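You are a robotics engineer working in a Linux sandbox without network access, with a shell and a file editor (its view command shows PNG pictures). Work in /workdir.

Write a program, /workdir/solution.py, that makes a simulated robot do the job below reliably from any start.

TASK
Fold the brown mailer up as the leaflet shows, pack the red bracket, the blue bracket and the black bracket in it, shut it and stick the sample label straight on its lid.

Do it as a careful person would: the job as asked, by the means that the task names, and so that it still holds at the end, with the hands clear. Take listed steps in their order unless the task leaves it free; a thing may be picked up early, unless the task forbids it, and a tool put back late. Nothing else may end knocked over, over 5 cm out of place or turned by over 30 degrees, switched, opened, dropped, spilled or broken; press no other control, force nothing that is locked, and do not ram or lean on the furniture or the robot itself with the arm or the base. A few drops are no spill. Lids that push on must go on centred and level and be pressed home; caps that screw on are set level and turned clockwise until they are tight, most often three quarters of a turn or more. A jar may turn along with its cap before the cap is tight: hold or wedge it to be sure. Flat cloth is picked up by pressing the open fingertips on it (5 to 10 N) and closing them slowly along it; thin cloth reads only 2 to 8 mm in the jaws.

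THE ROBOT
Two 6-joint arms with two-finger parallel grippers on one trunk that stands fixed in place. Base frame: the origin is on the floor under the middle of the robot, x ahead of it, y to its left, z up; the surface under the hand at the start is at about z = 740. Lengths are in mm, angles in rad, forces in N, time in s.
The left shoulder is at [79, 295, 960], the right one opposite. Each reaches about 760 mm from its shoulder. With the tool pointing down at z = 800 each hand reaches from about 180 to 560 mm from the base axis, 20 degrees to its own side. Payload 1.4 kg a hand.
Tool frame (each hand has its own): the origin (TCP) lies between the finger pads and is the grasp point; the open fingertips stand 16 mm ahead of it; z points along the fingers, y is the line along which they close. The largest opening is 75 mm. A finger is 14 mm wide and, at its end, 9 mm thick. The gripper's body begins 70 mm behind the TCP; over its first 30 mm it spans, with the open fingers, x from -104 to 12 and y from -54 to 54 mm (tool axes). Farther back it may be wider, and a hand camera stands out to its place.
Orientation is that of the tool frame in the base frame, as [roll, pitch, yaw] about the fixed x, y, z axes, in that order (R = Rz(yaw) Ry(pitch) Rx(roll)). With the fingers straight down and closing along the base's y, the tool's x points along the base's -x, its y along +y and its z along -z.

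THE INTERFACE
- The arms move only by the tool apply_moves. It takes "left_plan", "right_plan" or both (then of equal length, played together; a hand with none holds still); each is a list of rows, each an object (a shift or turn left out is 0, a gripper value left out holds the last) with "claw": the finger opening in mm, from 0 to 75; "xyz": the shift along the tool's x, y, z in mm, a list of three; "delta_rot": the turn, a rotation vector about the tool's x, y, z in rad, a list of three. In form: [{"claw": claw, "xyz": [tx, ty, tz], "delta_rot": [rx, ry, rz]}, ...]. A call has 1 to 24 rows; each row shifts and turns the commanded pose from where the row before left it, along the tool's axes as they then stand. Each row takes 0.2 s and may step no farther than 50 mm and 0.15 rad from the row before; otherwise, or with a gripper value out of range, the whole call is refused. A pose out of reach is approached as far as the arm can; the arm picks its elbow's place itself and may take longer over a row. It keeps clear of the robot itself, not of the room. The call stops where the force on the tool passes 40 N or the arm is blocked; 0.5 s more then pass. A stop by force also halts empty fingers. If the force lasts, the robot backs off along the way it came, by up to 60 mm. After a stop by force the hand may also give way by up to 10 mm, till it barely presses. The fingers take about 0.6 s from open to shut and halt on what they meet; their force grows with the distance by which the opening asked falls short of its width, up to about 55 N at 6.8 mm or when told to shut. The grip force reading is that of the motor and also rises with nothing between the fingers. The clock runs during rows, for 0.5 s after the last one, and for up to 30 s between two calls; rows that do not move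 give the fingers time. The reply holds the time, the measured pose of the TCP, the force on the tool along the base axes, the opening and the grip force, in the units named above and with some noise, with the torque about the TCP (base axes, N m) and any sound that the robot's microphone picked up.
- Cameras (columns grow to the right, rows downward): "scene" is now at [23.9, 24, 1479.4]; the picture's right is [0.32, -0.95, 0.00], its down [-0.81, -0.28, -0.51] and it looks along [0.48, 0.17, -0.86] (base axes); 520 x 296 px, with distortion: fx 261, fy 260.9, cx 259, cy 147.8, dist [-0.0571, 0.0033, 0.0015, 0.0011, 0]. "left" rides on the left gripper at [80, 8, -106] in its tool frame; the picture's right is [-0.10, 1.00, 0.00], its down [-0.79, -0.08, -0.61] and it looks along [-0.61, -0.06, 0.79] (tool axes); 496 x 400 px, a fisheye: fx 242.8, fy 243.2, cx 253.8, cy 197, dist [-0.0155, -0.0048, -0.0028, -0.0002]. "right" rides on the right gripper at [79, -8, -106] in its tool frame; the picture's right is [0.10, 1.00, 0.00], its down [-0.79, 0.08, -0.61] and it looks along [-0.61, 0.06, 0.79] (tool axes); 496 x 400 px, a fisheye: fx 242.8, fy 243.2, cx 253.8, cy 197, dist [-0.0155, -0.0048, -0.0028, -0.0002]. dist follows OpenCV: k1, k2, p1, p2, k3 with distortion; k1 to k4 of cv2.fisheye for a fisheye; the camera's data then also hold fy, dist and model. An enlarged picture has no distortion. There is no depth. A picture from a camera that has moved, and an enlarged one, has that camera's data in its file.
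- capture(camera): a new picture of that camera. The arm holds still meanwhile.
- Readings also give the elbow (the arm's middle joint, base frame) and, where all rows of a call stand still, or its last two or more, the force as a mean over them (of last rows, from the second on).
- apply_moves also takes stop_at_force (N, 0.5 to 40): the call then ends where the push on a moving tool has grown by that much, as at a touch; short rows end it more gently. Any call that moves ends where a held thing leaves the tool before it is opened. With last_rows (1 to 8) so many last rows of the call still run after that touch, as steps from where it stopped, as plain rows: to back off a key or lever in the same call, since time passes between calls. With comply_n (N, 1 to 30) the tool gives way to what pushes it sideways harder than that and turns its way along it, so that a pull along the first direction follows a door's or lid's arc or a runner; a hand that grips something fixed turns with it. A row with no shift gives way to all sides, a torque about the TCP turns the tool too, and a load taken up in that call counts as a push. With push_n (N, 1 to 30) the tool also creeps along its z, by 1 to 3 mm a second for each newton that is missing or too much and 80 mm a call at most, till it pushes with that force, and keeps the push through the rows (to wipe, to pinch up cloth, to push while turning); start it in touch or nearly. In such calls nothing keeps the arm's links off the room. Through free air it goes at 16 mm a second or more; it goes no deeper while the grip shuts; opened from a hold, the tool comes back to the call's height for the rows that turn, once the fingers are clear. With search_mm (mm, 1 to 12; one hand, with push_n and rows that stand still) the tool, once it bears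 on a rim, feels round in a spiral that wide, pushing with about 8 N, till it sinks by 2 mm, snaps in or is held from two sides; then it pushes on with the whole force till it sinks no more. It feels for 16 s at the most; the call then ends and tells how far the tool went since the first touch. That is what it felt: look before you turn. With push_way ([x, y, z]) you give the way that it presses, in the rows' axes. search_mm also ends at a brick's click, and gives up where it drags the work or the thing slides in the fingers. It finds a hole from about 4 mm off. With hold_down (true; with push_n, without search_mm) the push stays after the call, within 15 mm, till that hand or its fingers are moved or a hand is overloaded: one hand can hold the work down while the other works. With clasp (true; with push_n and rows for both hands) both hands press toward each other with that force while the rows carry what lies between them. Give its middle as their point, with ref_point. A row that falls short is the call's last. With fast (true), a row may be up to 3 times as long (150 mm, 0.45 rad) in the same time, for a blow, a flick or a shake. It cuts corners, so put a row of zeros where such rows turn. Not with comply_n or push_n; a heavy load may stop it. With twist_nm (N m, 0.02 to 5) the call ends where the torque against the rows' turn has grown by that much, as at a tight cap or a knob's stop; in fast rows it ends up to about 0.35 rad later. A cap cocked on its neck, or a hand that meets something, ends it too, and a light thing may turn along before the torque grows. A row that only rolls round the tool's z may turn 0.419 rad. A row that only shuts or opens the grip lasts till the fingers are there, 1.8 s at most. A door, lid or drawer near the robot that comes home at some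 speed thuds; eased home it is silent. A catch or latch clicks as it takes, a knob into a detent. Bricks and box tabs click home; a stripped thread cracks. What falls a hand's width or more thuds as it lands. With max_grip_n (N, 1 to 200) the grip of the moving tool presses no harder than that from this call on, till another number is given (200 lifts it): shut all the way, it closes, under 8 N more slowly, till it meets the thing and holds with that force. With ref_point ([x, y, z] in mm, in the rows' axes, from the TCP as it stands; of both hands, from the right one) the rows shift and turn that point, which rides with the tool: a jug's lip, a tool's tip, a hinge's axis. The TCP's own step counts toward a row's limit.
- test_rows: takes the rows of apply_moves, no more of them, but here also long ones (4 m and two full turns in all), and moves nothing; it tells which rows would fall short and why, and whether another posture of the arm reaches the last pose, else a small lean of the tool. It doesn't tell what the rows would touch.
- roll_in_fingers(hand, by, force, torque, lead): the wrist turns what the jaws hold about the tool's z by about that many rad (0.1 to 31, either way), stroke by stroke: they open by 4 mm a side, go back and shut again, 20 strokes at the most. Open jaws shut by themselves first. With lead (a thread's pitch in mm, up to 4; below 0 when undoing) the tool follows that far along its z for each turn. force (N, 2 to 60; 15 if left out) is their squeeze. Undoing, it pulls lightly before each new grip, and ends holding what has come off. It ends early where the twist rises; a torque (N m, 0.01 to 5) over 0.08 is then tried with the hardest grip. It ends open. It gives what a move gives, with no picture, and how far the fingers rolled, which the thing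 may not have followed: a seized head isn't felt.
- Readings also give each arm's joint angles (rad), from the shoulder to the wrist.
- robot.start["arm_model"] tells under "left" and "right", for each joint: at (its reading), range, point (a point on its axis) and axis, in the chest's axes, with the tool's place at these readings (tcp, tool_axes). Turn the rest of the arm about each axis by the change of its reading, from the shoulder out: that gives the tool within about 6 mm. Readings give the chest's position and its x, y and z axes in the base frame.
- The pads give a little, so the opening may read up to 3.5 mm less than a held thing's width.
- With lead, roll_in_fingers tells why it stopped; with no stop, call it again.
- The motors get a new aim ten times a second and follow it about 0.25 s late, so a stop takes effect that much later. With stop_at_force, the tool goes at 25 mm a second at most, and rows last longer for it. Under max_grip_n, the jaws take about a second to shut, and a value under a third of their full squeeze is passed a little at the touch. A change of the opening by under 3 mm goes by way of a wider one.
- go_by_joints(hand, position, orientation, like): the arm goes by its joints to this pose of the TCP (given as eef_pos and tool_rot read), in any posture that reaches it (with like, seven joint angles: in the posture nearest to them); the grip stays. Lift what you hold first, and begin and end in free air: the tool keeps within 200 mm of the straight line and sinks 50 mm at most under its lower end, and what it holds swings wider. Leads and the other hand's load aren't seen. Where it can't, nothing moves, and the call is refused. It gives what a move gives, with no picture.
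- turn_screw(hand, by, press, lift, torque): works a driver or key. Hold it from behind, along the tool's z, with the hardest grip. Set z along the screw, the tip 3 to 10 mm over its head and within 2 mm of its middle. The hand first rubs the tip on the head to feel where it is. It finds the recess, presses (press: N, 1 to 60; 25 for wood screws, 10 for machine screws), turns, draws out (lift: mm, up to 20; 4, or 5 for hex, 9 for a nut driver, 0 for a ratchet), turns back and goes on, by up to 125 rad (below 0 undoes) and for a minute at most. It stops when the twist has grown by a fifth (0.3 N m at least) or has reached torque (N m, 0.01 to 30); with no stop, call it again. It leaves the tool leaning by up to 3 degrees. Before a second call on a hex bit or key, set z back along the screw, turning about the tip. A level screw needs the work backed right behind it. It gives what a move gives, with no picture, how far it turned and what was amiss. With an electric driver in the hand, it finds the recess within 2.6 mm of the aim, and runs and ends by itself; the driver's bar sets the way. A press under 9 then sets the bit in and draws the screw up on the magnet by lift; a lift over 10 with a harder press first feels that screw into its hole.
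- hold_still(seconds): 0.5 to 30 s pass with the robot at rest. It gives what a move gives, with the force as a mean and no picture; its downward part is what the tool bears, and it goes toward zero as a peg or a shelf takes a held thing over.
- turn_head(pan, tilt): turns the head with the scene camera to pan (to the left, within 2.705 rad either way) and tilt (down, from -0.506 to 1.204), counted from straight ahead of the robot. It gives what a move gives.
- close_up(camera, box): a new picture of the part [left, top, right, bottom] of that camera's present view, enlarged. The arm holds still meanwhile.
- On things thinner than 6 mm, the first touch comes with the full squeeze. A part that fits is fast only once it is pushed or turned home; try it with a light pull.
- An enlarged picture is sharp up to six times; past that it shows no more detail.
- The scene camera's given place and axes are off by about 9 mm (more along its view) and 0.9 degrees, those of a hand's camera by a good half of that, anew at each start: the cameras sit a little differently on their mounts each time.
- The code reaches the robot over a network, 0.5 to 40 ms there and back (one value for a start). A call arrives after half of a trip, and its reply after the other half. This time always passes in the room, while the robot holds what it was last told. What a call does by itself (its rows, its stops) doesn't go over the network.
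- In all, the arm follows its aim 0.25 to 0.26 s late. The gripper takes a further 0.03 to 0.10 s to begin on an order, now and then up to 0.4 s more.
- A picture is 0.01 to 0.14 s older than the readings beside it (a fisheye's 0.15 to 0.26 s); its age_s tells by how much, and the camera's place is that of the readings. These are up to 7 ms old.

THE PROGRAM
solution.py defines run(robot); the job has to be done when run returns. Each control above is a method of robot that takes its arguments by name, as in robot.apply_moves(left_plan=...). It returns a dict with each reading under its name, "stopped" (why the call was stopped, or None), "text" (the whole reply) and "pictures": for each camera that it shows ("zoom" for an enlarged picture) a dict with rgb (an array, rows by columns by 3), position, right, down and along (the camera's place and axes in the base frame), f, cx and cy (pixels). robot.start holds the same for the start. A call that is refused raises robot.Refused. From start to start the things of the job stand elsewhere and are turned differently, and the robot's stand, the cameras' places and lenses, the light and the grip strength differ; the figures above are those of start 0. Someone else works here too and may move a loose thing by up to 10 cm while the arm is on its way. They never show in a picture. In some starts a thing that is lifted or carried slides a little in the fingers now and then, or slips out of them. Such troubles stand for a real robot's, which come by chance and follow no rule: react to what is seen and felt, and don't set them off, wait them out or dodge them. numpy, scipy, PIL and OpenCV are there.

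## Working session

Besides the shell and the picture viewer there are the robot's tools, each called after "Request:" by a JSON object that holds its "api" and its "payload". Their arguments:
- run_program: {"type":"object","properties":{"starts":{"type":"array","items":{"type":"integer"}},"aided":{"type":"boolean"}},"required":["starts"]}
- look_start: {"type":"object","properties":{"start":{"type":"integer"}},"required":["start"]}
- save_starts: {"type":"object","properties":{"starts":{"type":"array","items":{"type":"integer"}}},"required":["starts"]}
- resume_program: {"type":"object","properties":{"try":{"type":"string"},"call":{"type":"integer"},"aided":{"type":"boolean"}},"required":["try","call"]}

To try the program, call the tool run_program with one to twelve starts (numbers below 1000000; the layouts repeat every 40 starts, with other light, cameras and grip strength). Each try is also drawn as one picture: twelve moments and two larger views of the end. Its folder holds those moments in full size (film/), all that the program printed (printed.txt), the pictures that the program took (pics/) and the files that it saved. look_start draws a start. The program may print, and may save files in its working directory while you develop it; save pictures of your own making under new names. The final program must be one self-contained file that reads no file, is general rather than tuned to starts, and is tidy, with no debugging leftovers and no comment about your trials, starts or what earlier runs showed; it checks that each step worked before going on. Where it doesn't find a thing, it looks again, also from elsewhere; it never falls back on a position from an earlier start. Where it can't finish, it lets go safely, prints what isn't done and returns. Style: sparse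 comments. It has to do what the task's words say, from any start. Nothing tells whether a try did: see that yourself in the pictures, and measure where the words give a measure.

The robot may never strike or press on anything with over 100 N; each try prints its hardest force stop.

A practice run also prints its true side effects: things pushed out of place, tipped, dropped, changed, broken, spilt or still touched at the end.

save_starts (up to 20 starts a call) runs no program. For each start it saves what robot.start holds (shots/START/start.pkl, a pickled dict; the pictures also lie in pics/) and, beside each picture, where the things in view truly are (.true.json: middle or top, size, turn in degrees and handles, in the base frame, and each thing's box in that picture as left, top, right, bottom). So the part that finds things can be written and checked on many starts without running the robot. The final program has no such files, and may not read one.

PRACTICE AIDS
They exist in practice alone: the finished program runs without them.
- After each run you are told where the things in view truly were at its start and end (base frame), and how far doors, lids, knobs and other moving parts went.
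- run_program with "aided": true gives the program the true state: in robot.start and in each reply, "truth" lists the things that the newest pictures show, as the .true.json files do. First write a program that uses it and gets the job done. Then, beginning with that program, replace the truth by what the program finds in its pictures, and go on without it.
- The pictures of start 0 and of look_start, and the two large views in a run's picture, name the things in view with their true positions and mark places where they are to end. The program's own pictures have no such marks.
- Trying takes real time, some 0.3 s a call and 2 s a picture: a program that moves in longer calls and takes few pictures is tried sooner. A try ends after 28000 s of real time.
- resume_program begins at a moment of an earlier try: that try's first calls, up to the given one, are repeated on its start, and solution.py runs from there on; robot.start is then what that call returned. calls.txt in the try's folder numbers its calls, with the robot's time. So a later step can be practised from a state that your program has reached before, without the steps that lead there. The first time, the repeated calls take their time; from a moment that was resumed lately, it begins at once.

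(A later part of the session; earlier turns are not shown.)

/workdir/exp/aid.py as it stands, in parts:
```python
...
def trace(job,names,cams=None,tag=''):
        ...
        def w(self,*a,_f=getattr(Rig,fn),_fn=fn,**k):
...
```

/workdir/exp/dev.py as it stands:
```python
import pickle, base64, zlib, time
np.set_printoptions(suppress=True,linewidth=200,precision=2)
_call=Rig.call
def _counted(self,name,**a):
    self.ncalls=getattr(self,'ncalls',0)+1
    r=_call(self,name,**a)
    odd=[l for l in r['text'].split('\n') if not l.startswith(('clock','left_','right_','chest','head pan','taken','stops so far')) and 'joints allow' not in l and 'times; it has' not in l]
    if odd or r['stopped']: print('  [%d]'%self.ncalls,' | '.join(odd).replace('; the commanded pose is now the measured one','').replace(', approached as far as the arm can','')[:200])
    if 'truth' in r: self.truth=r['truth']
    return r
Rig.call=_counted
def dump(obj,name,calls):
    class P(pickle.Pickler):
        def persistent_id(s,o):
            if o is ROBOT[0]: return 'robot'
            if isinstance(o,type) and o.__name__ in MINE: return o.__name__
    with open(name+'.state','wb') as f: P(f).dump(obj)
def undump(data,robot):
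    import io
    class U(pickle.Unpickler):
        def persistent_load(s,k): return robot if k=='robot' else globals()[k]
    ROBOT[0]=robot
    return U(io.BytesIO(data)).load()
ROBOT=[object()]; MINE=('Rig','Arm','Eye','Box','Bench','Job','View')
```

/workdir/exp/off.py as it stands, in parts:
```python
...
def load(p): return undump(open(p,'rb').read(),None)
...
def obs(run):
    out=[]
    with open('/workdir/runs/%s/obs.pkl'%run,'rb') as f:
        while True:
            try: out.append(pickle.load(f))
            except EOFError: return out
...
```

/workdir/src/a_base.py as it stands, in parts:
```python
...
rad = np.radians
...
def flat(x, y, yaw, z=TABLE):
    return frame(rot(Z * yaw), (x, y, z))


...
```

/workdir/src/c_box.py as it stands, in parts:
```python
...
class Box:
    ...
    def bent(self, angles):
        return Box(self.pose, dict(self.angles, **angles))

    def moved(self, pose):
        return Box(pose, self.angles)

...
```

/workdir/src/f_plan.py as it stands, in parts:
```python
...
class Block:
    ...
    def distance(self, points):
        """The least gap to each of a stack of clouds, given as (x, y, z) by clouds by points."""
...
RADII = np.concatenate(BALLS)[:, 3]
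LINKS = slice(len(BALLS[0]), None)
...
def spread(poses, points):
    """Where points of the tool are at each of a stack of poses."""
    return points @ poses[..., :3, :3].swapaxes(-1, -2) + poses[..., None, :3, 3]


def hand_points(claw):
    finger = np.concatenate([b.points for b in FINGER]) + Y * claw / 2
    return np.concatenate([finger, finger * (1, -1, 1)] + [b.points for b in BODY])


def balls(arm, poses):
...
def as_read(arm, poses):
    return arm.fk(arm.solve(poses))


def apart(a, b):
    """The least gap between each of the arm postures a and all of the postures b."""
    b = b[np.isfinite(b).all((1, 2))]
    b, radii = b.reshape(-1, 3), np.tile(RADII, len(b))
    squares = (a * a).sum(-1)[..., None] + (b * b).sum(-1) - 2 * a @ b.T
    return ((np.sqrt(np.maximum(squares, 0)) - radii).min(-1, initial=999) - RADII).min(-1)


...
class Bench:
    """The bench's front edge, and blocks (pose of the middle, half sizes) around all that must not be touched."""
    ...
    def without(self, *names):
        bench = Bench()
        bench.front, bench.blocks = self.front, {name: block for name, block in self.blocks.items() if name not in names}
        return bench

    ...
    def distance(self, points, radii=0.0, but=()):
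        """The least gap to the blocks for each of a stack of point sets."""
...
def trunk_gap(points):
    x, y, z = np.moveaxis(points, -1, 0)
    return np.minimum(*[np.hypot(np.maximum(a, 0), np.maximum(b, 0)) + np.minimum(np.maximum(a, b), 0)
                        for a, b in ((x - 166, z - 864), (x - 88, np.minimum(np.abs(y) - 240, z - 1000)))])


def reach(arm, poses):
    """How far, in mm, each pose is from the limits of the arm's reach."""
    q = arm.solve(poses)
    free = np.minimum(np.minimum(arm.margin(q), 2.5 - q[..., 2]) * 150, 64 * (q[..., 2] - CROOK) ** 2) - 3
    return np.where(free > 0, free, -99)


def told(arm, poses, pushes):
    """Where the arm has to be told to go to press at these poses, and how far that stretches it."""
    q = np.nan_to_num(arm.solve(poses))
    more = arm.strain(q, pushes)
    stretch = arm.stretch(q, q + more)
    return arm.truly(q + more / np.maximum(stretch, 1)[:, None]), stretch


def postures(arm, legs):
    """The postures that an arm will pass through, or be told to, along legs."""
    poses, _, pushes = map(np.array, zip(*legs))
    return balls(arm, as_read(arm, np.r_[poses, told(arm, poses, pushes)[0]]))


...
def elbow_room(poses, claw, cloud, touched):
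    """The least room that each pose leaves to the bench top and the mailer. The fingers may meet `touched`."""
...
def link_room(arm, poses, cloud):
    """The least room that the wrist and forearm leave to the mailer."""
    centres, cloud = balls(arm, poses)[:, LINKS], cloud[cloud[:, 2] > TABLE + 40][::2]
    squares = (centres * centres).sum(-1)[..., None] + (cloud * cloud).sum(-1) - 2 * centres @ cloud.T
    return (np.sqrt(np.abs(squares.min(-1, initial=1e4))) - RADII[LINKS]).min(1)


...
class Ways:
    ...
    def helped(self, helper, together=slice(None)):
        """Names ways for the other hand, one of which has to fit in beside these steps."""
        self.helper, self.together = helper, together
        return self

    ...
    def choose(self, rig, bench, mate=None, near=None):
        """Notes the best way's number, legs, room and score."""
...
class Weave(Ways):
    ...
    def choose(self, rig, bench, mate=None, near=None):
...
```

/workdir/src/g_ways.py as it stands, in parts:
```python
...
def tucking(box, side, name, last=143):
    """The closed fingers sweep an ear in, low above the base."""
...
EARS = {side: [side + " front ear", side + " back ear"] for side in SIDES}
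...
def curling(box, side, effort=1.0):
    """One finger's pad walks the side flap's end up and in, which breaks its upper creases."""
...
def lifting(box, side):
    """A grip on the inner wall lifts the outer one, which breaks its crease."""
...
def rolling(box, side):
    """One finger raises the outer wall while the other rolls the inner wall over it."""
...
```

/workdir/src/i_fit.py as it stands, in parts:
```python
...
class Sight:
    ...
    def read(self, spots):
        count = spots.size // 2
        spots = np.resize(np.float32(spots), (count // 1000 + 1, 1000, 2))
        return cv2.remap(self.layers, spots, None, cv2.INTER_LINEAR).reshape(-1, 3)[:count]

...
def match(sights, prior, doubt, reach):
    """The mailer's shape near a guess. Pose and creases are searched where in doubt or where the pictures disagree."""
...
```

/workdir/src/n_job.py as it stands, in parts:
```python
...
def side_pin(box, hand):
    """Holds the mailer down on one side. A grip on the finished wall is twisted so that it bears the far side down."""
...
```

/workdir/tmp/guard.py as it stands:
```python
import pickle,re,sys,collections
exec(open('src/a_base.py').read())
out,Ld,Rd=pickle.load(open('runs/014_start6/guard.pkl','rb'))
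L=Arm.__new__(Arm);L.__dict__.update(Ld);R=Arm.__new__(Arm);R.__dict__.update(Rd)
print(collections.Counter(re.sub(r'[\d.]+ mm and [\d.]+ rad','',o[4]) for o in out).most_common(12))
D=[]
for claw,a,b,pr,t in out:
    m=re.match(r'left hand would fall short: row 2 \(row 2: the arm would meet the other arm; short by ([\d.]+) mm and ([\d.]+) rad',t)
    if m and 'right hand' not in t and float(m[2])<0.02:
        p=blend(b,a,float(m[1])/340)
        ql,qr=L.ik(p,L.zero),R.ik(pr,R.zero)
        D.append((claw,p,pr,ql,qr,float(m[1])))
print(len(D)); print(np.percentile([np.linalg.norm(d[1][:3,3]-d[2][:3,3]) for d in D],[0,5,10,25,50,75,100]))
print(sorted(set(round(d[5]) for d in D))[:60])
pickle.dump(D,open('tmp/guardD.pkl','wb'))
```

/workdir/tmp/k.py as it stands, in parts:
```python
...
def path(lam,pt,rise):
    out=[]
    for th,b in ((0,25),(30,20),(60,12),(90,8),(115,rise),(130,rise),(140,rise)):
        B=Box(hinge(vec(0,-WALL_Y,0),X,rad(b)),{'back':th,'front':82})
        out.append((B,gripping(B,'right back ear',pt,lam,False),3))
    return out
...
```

```bash
cd /workdir && cat exp/off.py | head -70; cat > tmp/cu.py <<'E'
import sys,re,pickle,glob
sys.path.insert(0,'exp')
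def recs(d):
    out=[]
    with open(d+'/obs.pkl','rb') as f:
        while True:
            try: r=pickle.load(f)
            except EOFError: break
            r.pop('views'); out.append(r)
    return out
for d in sorted(glob.glob('runs/%s_start*'%sys.argv[1])):
    try: L=open(d+'/trace.txt').read().splitlines()
    except: continue
    R=[r for r in recs(d) if r['kind']=='box']
    for l in L:
        m=re.match(r'#(\d+) m (\w) \[(.*?)\] err \[(.*?)\] \[(.*?)\] w([\d.]+)/75 g\d+ F(\d+)',l)
        if not m: continue
        p=[float(x) for x in m[3].split()]
        if abs(p[0])>160 and p[2]<9:
            n=int(m[1]); r=next((r for r in R if r['call']>n),None); b=[q for q in R if q['call']<n][-1]
            s='left' if m[2]=='l' else 'right'
            P=b['true'][0]
            import numpy as np
            print(d[-2:],n,m[2],p,m[4].replace('.',''),'F'+m[7],'before',[round(b['true'][1][s+x]) for x in (' outer',' top',' inner')],'after',[round(r['true'][1][s+x]) for x in (' outer',' top',' inner')],P[:2,3].round(),round(np.degrees(np.arctan2(P[1,0],P[0,0]))))
E
python3 tmp/cu.py 131; grep -n "END_X" src/c_box.py | head
```

```text
import glob,base64,zlib,types,pickle,time
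for _p in sorted(glob.glob('/workdir/src/[a-y]_*.py')): exec(open(_p).read())
np.set_printoptions(suppress=True,linewidth=200,precision=2)
LAY=pickle.load(open('/workdir/tmp/lay.pkl','rb')); EDGE=pickle.load(open('/workdir/tmp/edge.pkl','rb'))
def layout(n,brackets=False):
    rig=Rig(types.SimpleNamespace(start=pickle.load(open('/workdir/shots/%d/start.pkl'%n,'rb'))))
    L,E=LAY[n],EDGE[n]; P=lambda t,z=TABLE: flat(*t['centre'][:2],rad(t['yaw']),z)
    b=Bench(); b.front=E['front']; lab=P(L['sample label'],815)
    b.put('feeder',lab,(-60,60),(-18,102),(-75,2)); b.put('label',lab,(-32,32),(-42,40),(-8,8))
    t=E['tray']; b.put('tray',np.eye(4),t[:2],t[2:],(700,782))
    b.put('wall',np.eye(4),(0,1200),(t[3]+850,1500),(600,1600)); b.put('leaflet',np.eye(4),(b.front+425,1500),(-900,900),(600,1600))
    B={c:P(L[c+' bracket']) for c in ('red','blue','black')}
    if brackets:
        for c,p in B.items(): b.put(c,p,(-12,12),(-33,33),(0,36))
    return rig,b,Box(P(L['brown mailer'])),B,lab
def pz(T): return '(%3.0f %4.0f %4.0f)'%(*T[:2,3],np.degrees(yaw_of(T)))
exec(open('/workdir/exp/dev.py').read())
def load(p): return undump(open(p,'rb').read(),None)
def sheet(ims,cols,scale=1,name='tmp/m.png'):
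    h=max(i.shape[0] for i in ims); w=max(i.shape[1] for i in ims); o=np.zeros((h*-(-len(ims)//cols),w*cols,3),np.uint8)
    for k,i in enumerate(ims): o[k//cols*h:k//cols*h+i.shape[0],k%cols*w:k%cols*w+i.shape[1]]=i
    cv2.imwrite('/workdir/'+name,cv2.resize(o[...,::-1],None,fx=scale,fy=scale,interpolation=cv2.INTER_AREA))
def asview(g,pic,cam='scene'):
    e=g.eyes[cam]; v=View(e.corrected(pic),camera_pose(pic)@nudge(e.error),e.tone); v.raw=pic; v.camera=cam; return v
def why(rig,b,w,steps=None,top=3,mate=None):
    steps=steps or w.steps; arm=rig[w.hand]; out={}
    for poses,claw,cloud,touched,_ in steps:
        q=arm.solve(poses); bl=balls(arm,poses); hp=spread(poses,hand_points(claw))
        d={'reach':reach(arm,poses),'trunk':(trunk_gap(bl)-RADII).min(1),'own':elbow_room(poses,claw,cloud,touched)}
        for n in b.blocks:
            if n in w.but: continue
            o=Bench(); o.blocks={n:b.blocks[n]}; d[n]=np.minimum(o.distance(hp,4),np.nan_to_num(o.distance(np.nan_to_num(bl[:,LINKS]),RADII[LINKS]+4)))
        if mate is not None: d['mate']=apart(bl,mate)-22
        for k,v in d.items(): out[k]=np.minimum(out.get(k,99),np.nan_to_num(v,nan=-99))
    tot=np.min(list(out.values()),0)
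    print('   reachable',(out['reach']>0).sum(),'of',len(tot))
    for k in np.argsort(-tot)[:top]:
        p=steps[min(1,len(steps)-1)][0][k]
        print('   ',k,{n:int(v[k]) for n,v in out.items() if v[k]<10},'z',p[:3,2].round(2),'x',p[:3,0].round(2))
exec(open('/workdir/exp/aid.py').read().split('_look=Watch.look')[0])
def obs(run):
    out=[]
    with open('/workdir/runs/%s/obs.pkl'%run,'rb') as f:
        while True:
            try: out.append(pickle.load(f))
            except EOFError: return out
def mkview(d):
    pic=dict(d['pic'],rgb=cv2.imdecode(np.frombuffer(d['png'],np.uint8),1)[...,::-1].copy()); v=View(pic,d['cam'],d['tone']); v.robot=d['robot']; v.camera=d['camera']; v.truth=d['truth']; return v
40 382 l [-181.0, -7.0, 3.0] -11  -9  -3 F8 before [0, 1, 1] after [0, 45, 24] [401. 182.] -100
40 518 r [200.0, -10.0, 6.0]  30 -12   0 F15 before [0, 0, 0] after [0, 0, 14] [342. 252.] -90
40 528 r [183.0, -7.0, 4.0]  13 -10  -1 F8 before [0, 0, 0] after [0, 1, 1] [341. 249.] -90
40 578 r [203.0, -9.0, 6.0]  33 -11   1 F17 before [0, 1, 1] after [0, 1, 0] [402. 203.] -98
40 588 r [201.0, -7.0, 5.0]  31 -10  -0 F13 before [0, 1, 0] after [0, 1, 1] [400. 199.] -98
40 637 r [207.0, -14.0, 6.0]  37 -16  -0 F19 before [0, 1, 1] after [0, 0, 0] [358. 179.] -89
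40 647 r [201.0, -13.0, 6.0]  31 -15   0 F16 before [0, 0, 0] after [0, 0, 14] [358. 172.] -90
40 766 r [207.0, -8.0, 7.0]  37 -10   1 F16 before [0, 1, 0] after [0, 0, 0] [378. 226.] -100
40 776 r [204.0, -5.0, 6.0] 34 -8  1 F15 before [0, 0, 0] after [0, 1, 1] [376. 220.] -100
42 330 l [-179.0, -4.0, 4.0] -10  -6  -2 F4 before [0, 1, 1] after [0, 36, 12] [420. 182.] -89
42 498 r [197.0, -5.0, 6.0] 27 -7 -0 F16 before [0, 0, 0] after [0, 1, 14] [462. 156.] -98
42 508 r [182.0, -7.0, 5.0] 12 -9 -1 F11 before [0, 1, 1] after [0, -1, 4] [462. 151.] -98
42 557 r [190.0, -10.0, 4.0]  21 -12  -2 F10 before [0, 0, 4] after [0, 5, 49] [407. 201.] -59
44 297 l [-182.0, -10.0, 3.0] -12 -12  -3 F9 before [0, 1, 1] after [0, 45, 17] [479. 183.] -79
44 453 r [200.0, -10.0, 5.0]  30 -12  -1 F15 before [0, 0, 0] after [0, 45, 14] [418. 179.] -99
44 463 r [193.0, -8.0, 3.0]  23 -11  -2 F11 before [0, 0, 0] after [0, -1, 14] [416. 174.] -99
44 512 r [186.0, -12.0, 3.0]  17 -14  -3 F10 before [0, 0, 0] after [0, 6, 52] [378. 203.] -69
46 350 l [-177.0, -10.0, 5.0]  -7 -11  -2 F11 before [0, 1, 1] after [0, 36, 9] [439. 108.] -90
46 472 r [179.0, -13.0, 4.0]  10 -14  -3 F13 before [0, 0, 0] after [0, 0, 14] [399. 129.] -79
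46 482 r [180.0, -13.0, 4.0]  10 -14  -3 F13 before [1, 0, 0] after [1, 24, 18] [400. 126.] -78
47 342 l [-180.0, -10.0, 3.0] -10 -12  -3 F9 before [0, 1, 1] after [0, 38, 12] [479. 155.] -69
47 487 r [198.0, -10.0, 5.0]  28 -12  -1 F15 before [0, 0, 0] after [0, 0, 14] [418. 198.] -98
47 497 r [187.0, -4.0, 3.0] 18 -7 -2 F9 before [1, 0, 0] after [1, 35, 7] [416. 193.] -98
49 278 l [-179.0, -5.0, 4.0] -10  -7  -1 F7 before [0, 1, 1] after [0, 34, 11] [417. 182.] -100
49 472 r [186.0, -12.0, 4.0]  16 -13  -3 F12 before [0, 0, 0] after [0, 45, 3] [474. 150.] -90
49 482 r [194.0, -4.0, 4.0] 25 -5 -2 F13 before [0, 3, 3] after [0, 35, 11] [475. 150.] -89
52 408 r [195.0, 0.0, 5.0] 26 -2 -1 F15 before [0, 0, 0] after [0, 0, 14] [437. 158.] -100
52 418 r [184.0, -3.0, 3.0] 14 -5 -2 F10 before [0, 0, 0] after [0, -1, 5] [437. 158.] -100
52 466 r [191.0, -8.0, 5.0]  22 -10  -1 F13 before [0, -1, 5] after [0, 45, 46] [399. 155.] -90
56 293 l [-184.0, -7.0, 4.0] -14  -9  -2 F11 before [0, 1, 1] after [0, 45, 48] [443. 107.] -89
59 404 l [-178.0, -12.0, 3.0]  -8 -13  -3 F8 before [0, 1, 1] after [0, 45, 12] [419. 209.] -90
76 322 l [-177.0, -10.0, 4.0]  -7 -12  -2 F8 before [0, 1, 1] after [0, 36, 13] [460. 133.] -79
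76 438 r [184.0, -11.0, 3.0]  14 -13  -3 F9 before [0, 0, 0] after [0, 1, 14] [418. 230.] -89
76 448 r [180.0, -13.0, 3.0]  10 -15  -2 F15 before [0, 1, 1] after [0, 1, 1] [418. 227.] -89
76 539 r [185.0, -6.0, 4.0] 15 -8 -2 F11 before [0, 1, 1] after [0, 38, 9] [493. 156.] -100
78 354 l [-181.0, -8.0, 4.0] -12 -10  -2 F9 before [0, 1, 1] after [0, 37, 9] [442. 108.] -90
78 468 r [179.0, 0.0, 4.0]  9 -2 -1 F10 before [0, 0, 0] after [0, 0, 0] [422. 178.] -99
78 478 r [180.0, -3.0, 4.0] 10 -5 -2 F9 before [0, 0, 0] after [0, 1, 14] [422. 177.] -98
78 527 r [183.0, -5.0, 4.0] 14 -7 -2 F9 before [0, 1, 1] after [0, -1, 14] [419. 224.] -70
78 537 r [183.0, -5.0, 4.0] 13 -7 -2 F10 before [1, -1, 0] after [1, 24, 22] [419. 219.] -70
8:TOP_X, INNER_X, END_X = 151.4, 158.2, 213.8
43:    inner = [(53.9, INNER_X), (50.8, END_X), (41, END_X), (39.5, 216.5), (20, 216.5), (18.5, END_X)]
```

```bash
cd /workdir && sed -n 150,303p src/a_base.py; ls -t tmp/cfg* | head; cat runs/130*/log.txt | head -40
```

```text
class Arm:
    """Kinematics. `error` holds the joints' offsets from their readings, then the shoulder's misplacement."""

    def __init__(self, hand, start):
        model = start["arm_model"][hand]
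        chest = np.array(start["chest position"], float)
        self.hand = hand
        self.side = 1 if hand == "left" else -1
        self.points = np.array(model["point"])[JOINTS] + chest
        self.axes = unit(np.array(model["axis"])[JOINTS])
        self.twists = [np.r_[np.c_[np.cross(np.eye(3), a), np.cross(p, a)], np.zeros((1, 4))]
                       for p, a in zip(self.points, self.axes)]
        self.zero = np.array(model["at"])[JOINTS]
        self.limits = np.array(model["range"])[JOINTS]
        axes = Rotation.from_matrix(np.array(model["tool_axes"]).T).as_matrix()
        self.tool = frame(axes, model["tcp"] + chest)
        self.error = np.zeros(11)
        self.command = read_pose(start, hand)
        self.astray = 0.0
        self.claw, self.contact = 75.0, TIP
        self.bias = np.zeros(6)
        self.want = self.push = np.zeros(6)
        self.note(start)
        self.forget()

    def forget(self):
        """Takes where the arm is for where it should be."""
        self.aim, self.want, self.push = self.pose, self.q, np.zeros(3)
        self.trend = self.lag = np.zeros(6)

    def note(self, reply):
        self.q = np.array(reply[self.hand + "_joint angles"])[JOINTS]
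        self.lag = (self.want - self.q) * self.push.any()
        self.read = read_pose(reply, self.hand)
        self.force = np.array(reply[self.hand + "_wrist_force"])
        self.width, self.squeeze = reply[self.hand + "_width"], reply[self.hand + "_grip_force"]

    def links(self, q):
        t, out = np.eye(4), []
        for twist, d in zip(self.twists, (q - self.zero).T[..., None, None]):
            t = t @ (np.eye(4) + np.sin(d) * twist + (1 - np.cos(d)) * (twist @ twist))
            out.append(t)
        return out

    def fk(self, q):
        return self.links(q)[-1] @ self.tool

    def ik(self, goal):
        """Joint angles for one pose or a stack of them; nan beyond reach."""
        x, y, z, p = np.moveaxis(goal[..., :3, :], -1, 0)
        wrist = p + WRIST[0] * x + WRIST[2] * z - self.points[0] * (1, 1, 0) - self.points[1] * Z
        bearing = np.arctan2(wrist[..., 1], wrist[..., 0])
        out = np.stack([np.cos(bearing), np.sin(bearing), 0 * bearing], -1)
        pitch = np.arctan2(dot(z, out), z[..., 2]) % (2 * np.pi)
        r, h = dot(wrist, out) - 20 - 74 * np.sin(pitch), wrist[..., 2] - 74 * np.cos(pitch)
        upper, fore = 264.0, np.hypot(60, 245)
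        with np.errstate(invalid="ignore"):
            elbow = np.arccos((r * r + h * h - upper ** 2 - fore ** 2) / (2 * upper * fore))
        shoulder = np.arctan2(r, h) - np.arctan2(fore * np.sin(elbow), upper + fore * np.cos(elbow))
        across = np.cos(pitch)[..., None] * out - np.sin(pitch)[..., None] * Z
        return np.stack([-self.side * bearing, shoulder, elbow + CROOK, pitch - shoulder - elbow - CROOK,
                         np.arccos(np.clip(-self.side * dot(z, np.cross(Z, out)), -1, 1)),
                         self.side * np.arctan2(dot(y, across), dot(x, across))], -1)

    def margin(self, q):
        return np.nan_to_num(np.minimum(q - self.limits[:, 0], self.limits[:, 1] - q).min(-1), nan=-1)

    def sag(self, q):
        """The joints' unread bending under the arm's weight; left out for a stack of postures."""
        if q.ndim > 1:
            return 0
        links = self.links(q)
        p = np.array([at(l, p) for l, p in zip(links, self.points)])
        axes = np.array([l[:3, :3] @ a for l, a in zip(links, self.axes)])
        centres = np.array([p[0], (p[1] + p[2]) / 2, (p[2] + p[3]) / 2, p[4], p[5],
                            at(links[-1] @ self.tool, (-40, 0, -90))])
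        moments = np.cumsum((MASSES[:, None] * centres)[::-1], 0)[::-1] - np.cumsum(MASSES[::-1])[::-1, None] * p
        return GIVE * 9.81e-3 * (moments[:, 0] * axes[:, 1] - moments[:, 1] * axes[:, 0])

    def shoulder(self, error):
        return frame(p=error[6:9]) @ hinge(self.points[0], (error[9], error[10], 0), 1)

    def truly(self, q, error=None, sag=None):
        error = self.error if error is None else error
        return self.shoulder(error) @ self.fk(q + error[:6] + (self.sag(q) if sag is None else sag))

    def solve(self, goal):
        """Joint readings that put the tool truly at goal."""
        q = self.ik(inv(self.shoulder(self.error)) @ goal)
        return q - self.error[:6] - self.sag(q)

    def strain(self, q, force):
        """How far the command has to lead each joint for the tips to press with a force."""
        links = self.links(q)
        tip = links[-1] @ self.tool @ np.r_[self.contact, 1]
        return SOFT / 1000 * np.stack([dot(l[..., :3, :3] @ a, np.cross((tip - l @ np.r_[p, 1])[..., :3], force))
                                       for l, a, p in zip(links, self.axes, self.points)], -1)

    def stretch(self, a, b):
        """The gap between two postures. Much beyond 1, the robot takes the arm for blocked."""
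        d = self.fk(a) - self.fk(b)
        return np.maximum(np.linalg.norm(d[..., :3, 3], axis=-1) / 96, np.linalg.norm(d[..., :3, :3], axis=(-2, -1)) / 0.395)

    def order(self, goal, push):
        """The next pose to command so that the tool is at goal while its tips press with push (N)."""
        q = self.solve(goal)
        if self.margin(q) < 0:
            raise Failed("a pose is out of the %s arm's reach" % self.hand)
        self.trend = np.clip(self.trend + (q - self.want) / 0.004, -1, 1)
        self.aim, self.want, self.push = goal, q, push
        lead = DRAG * self.trend - self.bias
        if push.any():
            more = self.strain(q, push)
            full = self.stretch(q, q + more)
            lagging = max(self.stretch(q - self.lag, q + more) - full, 0)
            lead = lead + more * min(1, np.clip(1.13 - lagging, 0.5, 1) / full)
        return self.fk(np.clip(q + lead, self.limits[:, 0] + 0.015, self.limits[:, 1] - 0.015))

    @property
    def pose(self):
        return self.truly(self.q)


# ---------------------------------------------------------------- cameras

def camera_pose(pic):
    axes = np.column_stack([pic["right"], pic["down"], pic["along"]])
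    return frame(Rotation.from_matrix(axes).as_matrix(), pic["position"])


def pixels(pic, q):
    x, y, z = q[..., 0], q[..., 1], q[..., 2]
    if pic.get("model") == "fisheye":
        r = np.hypot(x, y) + 1e-9
        th = np.arctan2(r, z)
        s = th * np.polyval(np.r_[pic["dist"][::-1], 1], th * th) / r
        u, v = x * s, y * s
    else:
        u, v = x / np.maximum(z, 1), y / np.maximum(z, 1)
        if pic.get("model") == "radial":
            k1, k2, p1, p2, k3 = pic["dist"]
            r2 = np.minimum(u * u + v * v, 3)
            s = 1 + r2 * (k1 + r2 * (k2 + r2 * k3))
            u, v = (u * s + 2 * p1 * u * v + p2 * (r2 + 2 * u * u),
                    v * s + p1 * (r2 + 2 * v * v) + 2 * p2 * u * v)
    return np.stack([pic["cx"] + pic["f"] * u, pic["cy"] + pic.get("fy", pic["f"]) * v], -1)


def project(pic, cam, points):
    return pixels(pic, at(inv(cam), points))


def sample(image, uv):
    return map_coordinates(image, [uv[..., 1], uv[..., 0]], order=1, cval=np.nan)
tmp/cfg.py
tmp/cfg_full.py
tmp/cfg_curl.py
gauge [5.04 2.73 0.  ] 0.1
fw 15 (350 308 -87)
left D OK  h18 [0, 9, 9] [219.8 -17.2  -0.6] [210.4 -16.4   0. ] [208.  -16.1  18.4] [-1. -0.  0.] d3 #97
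left E OK  h18 [0, 9, 9] [220.2 -17.3  -0.1] [208.2 -16.2  -0.5] [205.7 -15.1  17.7] [-1. -1. -0.] d2 #107
left G OK  h17 [0, 8, 8] [219.9 -15.1   0.3] [210.1 -14.9   0. ] [207.7 -14.7  17.2] [-1. -1.  0.] d2 #114
left H OK  h17 [1, 8, 8] [222.6 -15.5   0.1] [210.1 -15.6  -0.4] [208.3 -14.2  17.8] [-1. -1.  0.] d2 #121
left I bad h0 [0, 0, 0] [221.6 -13.9   0.5] [208.9 -13.6   0.5] [155.8 -25.7  17.5] [ -4. -11.  -0.] d3 #128
left J OK  h18 [0, 9, 9] [224.5 -11.7   0.3] [210.1 -10.    0.7] [207.9 -10.9  18.7] [-0. -1.  0.] d1 #138
left K OK  h18 [0, 9, 9] [221.  -15.4  -0.2] [210.1 -15.9  -1. ] [207.5 -14.8  18. ] [-1. -0.  0.] d1 #145
left A OK  h17 [3, 5, 4] [221.2 -15.8   0.1] [210.9 -14.5  -0. ] [210.  -14.   17.4] [-1. -0.  0.] d1 #152
left B OK  h17 [1, 7, 7] [220.8 -17.   -0.1] [209.5 -15.9  -0.2] [207.4 -15.9  17. ] [-1. -1.  1.] d1 #159
left C OK  h18 [0, 9, 9] [220.7 -15.9   0.2] [209.5 -14.8  -0. ] [206.9 -14.7  18.3] [-1. -1.  0.] d3 #166
fw 24 (352 307 -88)
right J OK  h15 [1, 6, 6] [229.3 -13.3   0.8] [207.  -13.8   2.5] [203.7 -12.4  19.2] [-1.  2. -0.] d1 #196
right K OK  h16 [0, 8, 8] [233.7 -16.2  -0.4] [216.9 -20.5   0.3] [206.  -17.1  18.1] [-1.  1.  1.] d1 #203
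right A OK  h15 [4, 4, 3] [232.3 -16.2  -0.1] [209.6 -16.8   0.6] [207.6 -15.4  16.4] [-1.  1.  0.] d2 #210
right B OK  h16 [1, 7, 6] [232.3 -16.   -0. ] [208.4 -17.8   0.5] [206.  -16.9  16.8] [-1.  0.  0.] d2 #217
right C OK  h17 [2, 6, 6] [232.3 -16.3  -0.2] [206.9 -16.6   1.9] [205.2 -16.7  17. ] [-1.  1.  0.] d2 #224
right D OK  h18 [1, 8, 7] [230.9 -15.4   0.3] [207.2 -16.2  -0.1] [205.3 -13.8  18.7] [-1.  1.  0.] d2 #231
right E bad h2 [0, 1, 1] [232.1 -15.4  -0.4] [140.4  -9.7  21.6] [133.5  -4.4  50.2] [ 3. 16.  2.] d2 #238
right G OK  h13 [1, 5, 5] [232.4 -16.5  -0.1] [207.4 -16.1   1.2] [205.8 -15.1  15.6] [-1.  1.  0.] d3 #245
   #250   lfe=3
right H OK  h15 [0, 7, 7] [233.1 -15.8   0.2] [208.1 -17.    1.3] [205.9 -15.8  17.5] [-1.  1.  1.] d2 #255
right I bad h1 [0, 0, 0] [232.2 -16.5   0.5] [143.5 -13.6  17.6] [132.4  -7.2  50.2] [ 3. 15.  3.] d2 #262
gauge [ 4.02 -1.51  0.  ] -0.9
fw 15 (413 97 -74)
left C OK  h17 [0, 8, 9] [228.8 -17.7   0.2] [209.4 -16.1   1.2] [206.6 -16.8  18.3] [-2. -1. -1.] d1 #96
left D OK  h16 [1, 7, 7] [228.1 -19.3  -0.2] [209.7 -18.2   0.3] [207.6 -17.5  16.1] [-1. -1. -0.] d1 #103
left E OK  h17 [0, 8, 8] [227.4 -18.8  -0.4] [207.7 -14.3   0.7] [205.4 -14.6  17.7] [-1. -1. -0.] d3 #110
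left G OK  h15 [1, 7, 6] [226.8 -18.4   0.4] [209.5 -17.8   0.4] [207.8 -16.8  16.3] [-1. -1. -1.] d2 #120
left H OK  h14 [3, 4, 4] [229.7 -19.4   0.2] [209.4 -18.2   0.6] [208.1 -17.9  15. ] [-1. -1. -0.] d2 #127
left I OK  h14 [1, 6, 6] [227.6 -18.9   1. ] [208.6 -17.5   1.5] [206.8 -17.3  16.1] [-1. -1. -1.] d3 #134
left J OK  h17 [1, 7, 7] [226.3 -11.7   0.6] [209.9 -12.1   0.8] [208.  -11.8  17.8] [-0. -1. -0.] d1 #144
left K OK  h16 [2, 6, 6] [229.5 -18.3   0.3] [222.1 -19.   -0.1] [207.7 -18.9  16.4] [-1. -1. -1.] d1 #151
left A OK  h16 [4, 4, 3] [228.1 -18.7   0.3] [216.9 -18.8   0.3] [209.1 -16.9  15.2] [-1. -1. -0.] d2 #158
left B OK  h16 [2, 6, 6] [228.3 -18.8   0.5] [208.2 -17.6   0.8] [206.9 -17.3  16. ] [-1. -1. -1.] d2 #165
fw 15 (415 94 -75)
right I OK  h13 [2, 4, 4] [228.8 -18.6   2.2] [209.  -18.2   2.6] [207.2 -17.2  15.7] [-1.  0.  0.] d1 #192
right J noreach
right K OK  h17 [2, 6, 6] [227.7 -18.1   0.8] [209.7 -18.7   0.6] [207.5 -18.1  18.4] [-2.  0. -0.] d1 #199
```

```bash
cd /workdir && cat tmp/cfg_curl.py; grep -n "SOFT\|DRAG\|GIVE" src/a_base.py | head -5; grep -h "bad" runs/130*/log.txt
```

```text
STOP=(); MAXFAIL=5; STEPS=26; UNAIDED=True
VAR={'A':dict(),'B':dict(N=10,c=6),'C':dict(N=13,c=9),'D':dict(N=10,c=6,lean=3),'E':dict(N=10,c=6,lean=0,claw=0),
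     'G':dict(N=10,c=6,step=1.5,rest=3),'H':dict(N=10,c=6,step=25,rest=3),'I':dict(N=10,c=6,lean=11),'J':dict(N=10,c=6,fw=3),'K':dict(N=10,c=6,down=7,rest=3)}
def trial(job,side,pinned,fw0,name,N=6.5,c=0,lean=6,claw=75,step=5,rest=0,fw=None,down=3):
    rig,box,s=job.rig,job.box,SIDES[side]; A=rig[side]; o=other(side)
    r=tipped(X,fw0 if fw is None else fw)@tipped(Y,s*lean)@attitude(-90); inward=-s*box.pose[:3,0]
    tip=vec(8,toward(r,s*X)*(claw/2 if claw else -9),16)
    P=lambda x,z,f=0,d=0:(box.pose@tip_at(r,vec(s*x,-10,z),tip),claw,inward*f-Z*d)
    if leeway(A,job.bench,np.array([P(225,22)[0],P(213,0)[0]]),claw).min()<0: print(side,name,'noreach'); return
    hold=lambda f:(pinned[0],pinned[1],pinned[2]-inward*f)
    where=lambda:at(inv(box.pose)@A.pose,tip)*(s,1,1)
    rig.go(side,P(225,22),10,rest=0); rig.go(side,P(224,0,0,5),5,rest=0); a=where()
    rig.move(5,0.07,rest,**{side:P(213,0,N,down),o:hold(c)}); b=where()
    rig.go(side,P(211,18,N,0),step,rest=2); e=where(); ang=np.degrees(rotvec(box.pose[:3,:3].T@A.pose[:3,:3]@r.T))
    v=job.look(side); t=true_box(job,[v]); B=Box(np.eye(4),t.angles); h=at(B.frame(side+' inner'),(55.6,0,0))[2]-1.5
    print(side,name,'OK ' if h>8 else 'bad','h%.0f'%h,[round(t.angles[n]) for n in flap(side)],a.round(1),b.round(1),e.round(1),ang.round(),'d%.0f'%distances(t.pose,box.pose),'#%d'%rig.ncalls)
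    if h>8: rig.go(side,P(213,2,N/2,0),5,rest=0)
    else: rig.go(side,P(213,22,0,0),8,rest=0)
    rig.move(8,0.07,0,**{side:P(225,22 if h<=8 else 4),o:hold(0)})
    if distances(t.pose,box.pose)>2.5: rig.go(side,P(225,22),10,rest=0); job.observe(side)
def prepare(job):
    k=int(abs(job.box.pose[0,3])*10)
    for side in SIDES:
      try:
        legs=job.pin(lambda: side_pin(job.box,other(side)),job.postures(curling(job.box,side))); P=job.rig[other(side)]; pinned=(P.aim,P.claw,P.push)
        w=job.approach(lambda:[curling(job.box,side)]); fw=(15,24,33)[w.way]; print('fw',fw,pz(job.box.pose))
        names=list(VAR); names=names[k%10:]+names[:k%10]; k+=5
        for n in names: trial(job,side,pinned,fw,n,**VAR[n])
        job.rig.go(side,shifted(job.rig[side].aim,Z*60),12); job.unpin(other(side),legs); job.park(*HANDS); job.observe()
      except job.troubles as e: print('trouble',e); job.withdraw(); job.observe()
    raise SystemExit
143:GIVE = vec(0, 0.00075, 0.0003, 0.0055, 0.007, 0)  # unread bending, rad per N m
144:SOFT = 1 / vec(80, 80, 80, 10.5, 10, 10)  # the motors' yield, rad per N m
145:DRAG = vec(2.5, 7, 4, 4, 6, 4.5) / 1000  # how far friction makes each joint trail, rad
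227:        return GIVE * 9.81e-3 * (moments[:, 0] * axes[:, 1] - moments[:, 1] * axes[:, 0])
245:        return SOFT / 1000 * np.stack([dot(l[..., :3, :3] @ a, np.cross((tip - l @ np.r_[p, 1])[..., :3], force))
left I bad h0 [0, 0, 0] [221.6 -13.9   0.5] [208.9 -13.6   0.5] [155.8 -25.7  17.5] [ -4. -11.  -0.] d3 #128
right E bad h2 [0, 1, 1] [232.1 -15.4  -0.4] [140.4  -9.7  21.6] [133.5  -4.4  50.2] [ 3. 16.  2.] d2 #238
right I bad h1 [0, 0, 0] [232.2 -16.5   0.5] [143.5 -13.6  17.6] [132.4  -7.2  50.2] [ 3. 15.  3.] d2 #262
left A bad h4 [1, 1, 1] [224.1 -21.8   0.3] [214.  -21.7   0.5] [184.7 -16.7  15.6] [-1. -5. -1.] d0 #103
left H bad h4 [1, 1, 1] [223.1 -22.1   0.3] [213.1 -21.7   0.6] [169.3 -17.6  17. ] [-2. -9. -2.] d1 #148
right E bad h0 [0, 0, 0] [230.1 -20.   -1.5] [149.1 -10.6  11.6] [141.8  -2.3  38.4] [ 3. 13.  4.] d2 #189
left I bad h0 [0, 0, 0] [227.6 -19.9   1.3] [209.3 -18.4   1.1] [174.2 -16.6  21.3] [-1. -8. -3.] d2 #122
left I bad h1 [0, 0, 0] [220.5 -17.3  -0.8] [206.7 -15.7   0.8] [151.2 -21.8  13.8] [ -3. -11.  -1.] d2 #104
right I bad h0 [0, 0, 0] [234.4 -16.1   0.5] [207.9 -13.    1.8] [141.3   0.   46.1] [ 4. 14.  1.] d2 #227
right J bad h1 [1, 0, 0] [229.9 -13.9  -0.1] [207.4 -12.1   0.8] [143.7   0.6  36.7] [ 3. 13.  1.] d3 #234
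right G bad h-0 [0, 0, 0] [282.7 -13.    8.2] [168.9  -8.    4.5] [149.7  -4.5  22.6] [ 2. 11.  4.] d5 #240
```

```bash
cd /workdir && cat >> exp/off.py <<'E'
def terms(arm,bench,pose,claw,mate,but,push,cloud,touched):
    poses=pose[None]; d={'reach':reach(arm,poses)[0]}
    if d['reach']<0: return d
    b,hand=balls(arm,poses),spread(poses,hand_points(claw))
    for n in bench.blocks:
        if n in but: continue
        o=Bench(); o.blocks={n:bench.blocks[n]}; d[n]=min(o.distance(hand,4)[0],o.distance(b[:,LINKS],RADII[LINKS]+4)[0])
    st=[('',poses,b,hand)]
    if np.abs(push).max()>3:
        orders,stretch=told(arm,poses,push[None]); d['stretch']=125-100*stretch[0]; st.append(('T',orders,balls(arm,orders),spread(orders,hand_points(claw))))
    for t,s,b,hand in st:
        d[t+'trunk']=min((trunk_gap(b)-RADII).min(),trunk_gap(hand).min())
        if mate is not None: d[t+'mate']=(0.7*apart(balls(arm,as_read(arm,s)),mate)-4)[0]
    d['own']=elbow_room(poses,claw,cloud,touched)[0]; d['link']=link_room(arm,poses,cloud)[0]+3
    return d
def why2(rig,bench,w,mate=None,lim=9,name=''):
    w.choose(rig,bench,mate); out={}
    for i,((pose,claw,push),(_,_,cloud,touched,_)) in enumerate(zip(w.legs,w.steps)):
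        for k,v in terms(rig[w.hand],bench,pose,claw,mate,w.but,push,cloud,touched).items():
            v=np.nan_to_num(v,nan=-99)
            if v<out.get(k,(99,))[0]: out[k]=(round(float(v)),i)
    print('  ',name,w.hand,'room %.0f'%w.room,'way',getattr(w,'way',''),{k:v for k,v in out.items() if v[0]<lim})
    return w
E
cat > tmp/w1.py <<'E'
exec(open('exp/off.py').read())
for run,st,pl in (('44',369,(416,174,-99)),('42',399,(461,151,-99)),('52',359,(436,159,-100)),('76',389,(418,227,-89)),('78',419,(422,177,-98)),('59',465,(380,230,-100)),('40',467,(341,247,-90)),('49',340,(410,88,-84))):
    j=load('runs/131_start%s/s%d.state'%(run,st)); rig=j.rig
    box=j.box.moved(flat(pl[0],pl[1],rad(pl[2]))); t=box.bent(dict.fromkeys(EARS['right'],84))
    bench=j.bench.without(*j.brackets) if run in('44','42','49') else j.bench
    print(run,pl,'front',round(bench.front),{k:v[0][:2,3].round() for k,v in bench.blocks.items() if k in('feeder','red','blue','black')})
    r=rolling(t,'right').helped(side_pin(box,'left')); r.choose(rig,bench); mate=postures(rig['right'],r.legs)
    p=why2(rig,bench,side_pin(box,'left'),mate,name='pin'); m=postures(rig['left'],p.legs[-1:])
    why2(rig,bench,tucking(box,'right','right front ear'),m,name='fe'); why2(rig,bench,tucking(box.bent({'right front ear':85}),'right','right back ear'),m,name='be')
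    why2(rig,bench,curling(t,'right'),m,name='curl'); why2(rig,bench,curling(t,'right',1.25),m,name='curl+');why2(rig,bench,lifting(t,'right'),m,name='lift'); why2(rig,bench,rolling(t,'right'),m,name='roll')
E
OMP_NUM_THREADS=1 python3 tmp/w1.py
```

```text
44 (416, 174, -99) front 290 {'feeder': array([623., -91.])}
   pin left room 3 way 44 {'reach': (3, 0), 'mate': (5, 2), 'Tmate': (3, 2)}
   fe right room 4 way  {'reach': (6, 2), 'own': (4, 2)}
   be right room -1 way  {'feeder': (5, 1), 'label': (5, 1), 'own': (-1, 2)}
   curl right room 14 way 1 {}
   curl+ right room -4 way 0 {'own': (-4, 2), 'stretch': (-1, 4)}
   lift right room 7 way 0 {'reach': (7, 0)}
   roll right room 3 way 0 {'mate': (3, 17), 'Tmate': (7, 17)}
42 (461, 151, -99) front 298 {'feeder': array([669.,  75.])}
   pin left room 13 way 32 {}
   fe right room 6 way  {'own': (6, 2)}
   be right room 3 way  {'own': (3, 8)}
   curl right room 15 way 1 {}
   curl+ right room -2 way 1 {'stretch': (-2, 4)}
   lift right room 27 way 0 {}
   roll right room 13 way 0 {}
52 (436, 159, -100) front 290 {'feeder': array([ 651., -218.]), 'red': array([ 470., -101.]), 'blue': array([ 531., -335.]), 'black': array([ 391., -250.])}
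   pin left room 11 way 1259 {}
   fe right room 8 way  {'reach': (8, 2)}
   be right room 1 way  {'red': (7, 3), 'own': (1, 8)}
   curl right room 16 way 2 {}
   curl+ right room -2 way 1 {'stretch': (-2, 4)}
   lift right room 16 way 0 {}
   roll right room 22 way 0 {}
76 (418, 227, -89) front 338 {'feeder': array([638., -99.]), 'red': array([ 418., -190.]), 'blue': array([643.,  26.]), 'black': array([374., -38.])}
   pin left room 4 way 30 {'reach': (4, 0), 'mate': (7, 2)}
   fe right room 9 way  {}
   be right room 1 way  {'own': (1, 8)}
   curl right room 9 way 1 {}
   curl+ right room 3 way 1 {'stretch': (3, 4)}
   lift right room 6 way 0 {'black': (6, 1)}
   roll right room 7 way 1 {'mate': (7, 20), 'Tmate': (7, 17)}
78 (422, 177, -98) front 258 {'feeder': array([ 622., -124.]), 'red': array([ 324., -171.]), 'blue': array([ 448., -280.]), 'black': array([ 415., -169.])}
   pin left room 5 way 30 {'mate': (5, 2), 'Tmate': (7, 2)}
   fe right room 7 way  {'own': (7, 2)}
   be right room 0 way  {'own': (0, 2)}
   curl right room 16 way 2 {}
   curl+ right room -5 way 1 {'stretch': (-5, 4)}
   lift right room 17 way 0 {}
   roll right room 5 way 0 {'mate': (5, 20)}
59 (380, 230, -100) front 234 {'feeder': array([525., -78.]), 'black': array([ 333., -125.]), 'red': array([301., -57.]), 'blue': array([ 415., -143.])}
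   pin left room -8 way 12 {'mate': (-4, 0), 'own': (6, 1), 'link': (7, 1), 'Tmate': (-8, 2)}
   fe right room 4 way  {'red': (4, 4), 'own': (4, 4)}
   be right room -1 way  {'feeder': (8, 3), 'own': (-1, 2), 'reach': (0, 7)}
   curl right room 10 way 1 {}
   curl+ right room -8 way 0 {'own': (-7, 2), 'stretch': (-8, 4)}
   lift right room 2 way 0 {'trunk': (2, 0)}
   roll right room -8 way 2 {'red': (-2, 1), 'trunk': (1, 1), 'mate': (-8, 16), 'Ttrunk': (8, 17), 'Tmate': (-7, 17)}
40 (341, 247, -90) front 286 {'feeder': array([504., -60.]), 'red': array([ 674., -122.]), 'black': array([ 461., -182.]), 'blue': array([ 359., -142.])}
   pin left room -5 way 12 {'reach': (4, 2), 'mate': (-5, 2), 'own': (8, 1), 'link': (4, 1), 'Ttrunk': (7, 2), 'Tmate': (-3, 2)}
   fe right room -2 way  {'reach': (6, 2), 'trunk': (6, 2), 'own': (-2, 2)}
   be right room 2 way  {'feeder': (4, 2), 'own': (2, 2)}
   curl right room 8 way 1 {'Ttrunk': (8, 1)}
   curl+ right room -3 way 0 {'own': (-3, 2), 'stretch': (1, 4)}
   lift right room 8 way 0 {'label': (8, 1)}
   roll right room -7 way 0 {'label': (-7, 1), 'mate': (-5, 20), 'Ttrunk': (1, 17), 'Tmate': (5, 17)}
49 (410, 88, -84) front 342 {'feeder': array([666., -66.])}
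   pin left room 9 way 14 {}
   fe right room 9 way  {}
   be right room 2 way  {'label': (6, 1), 'own': (2, 2)}
   curl right room 16 way 2 {}
   curl+ right room 16 way 2 {}
   lift right room 38 way 0 {}
   roll right room 9 way 2 {}
```

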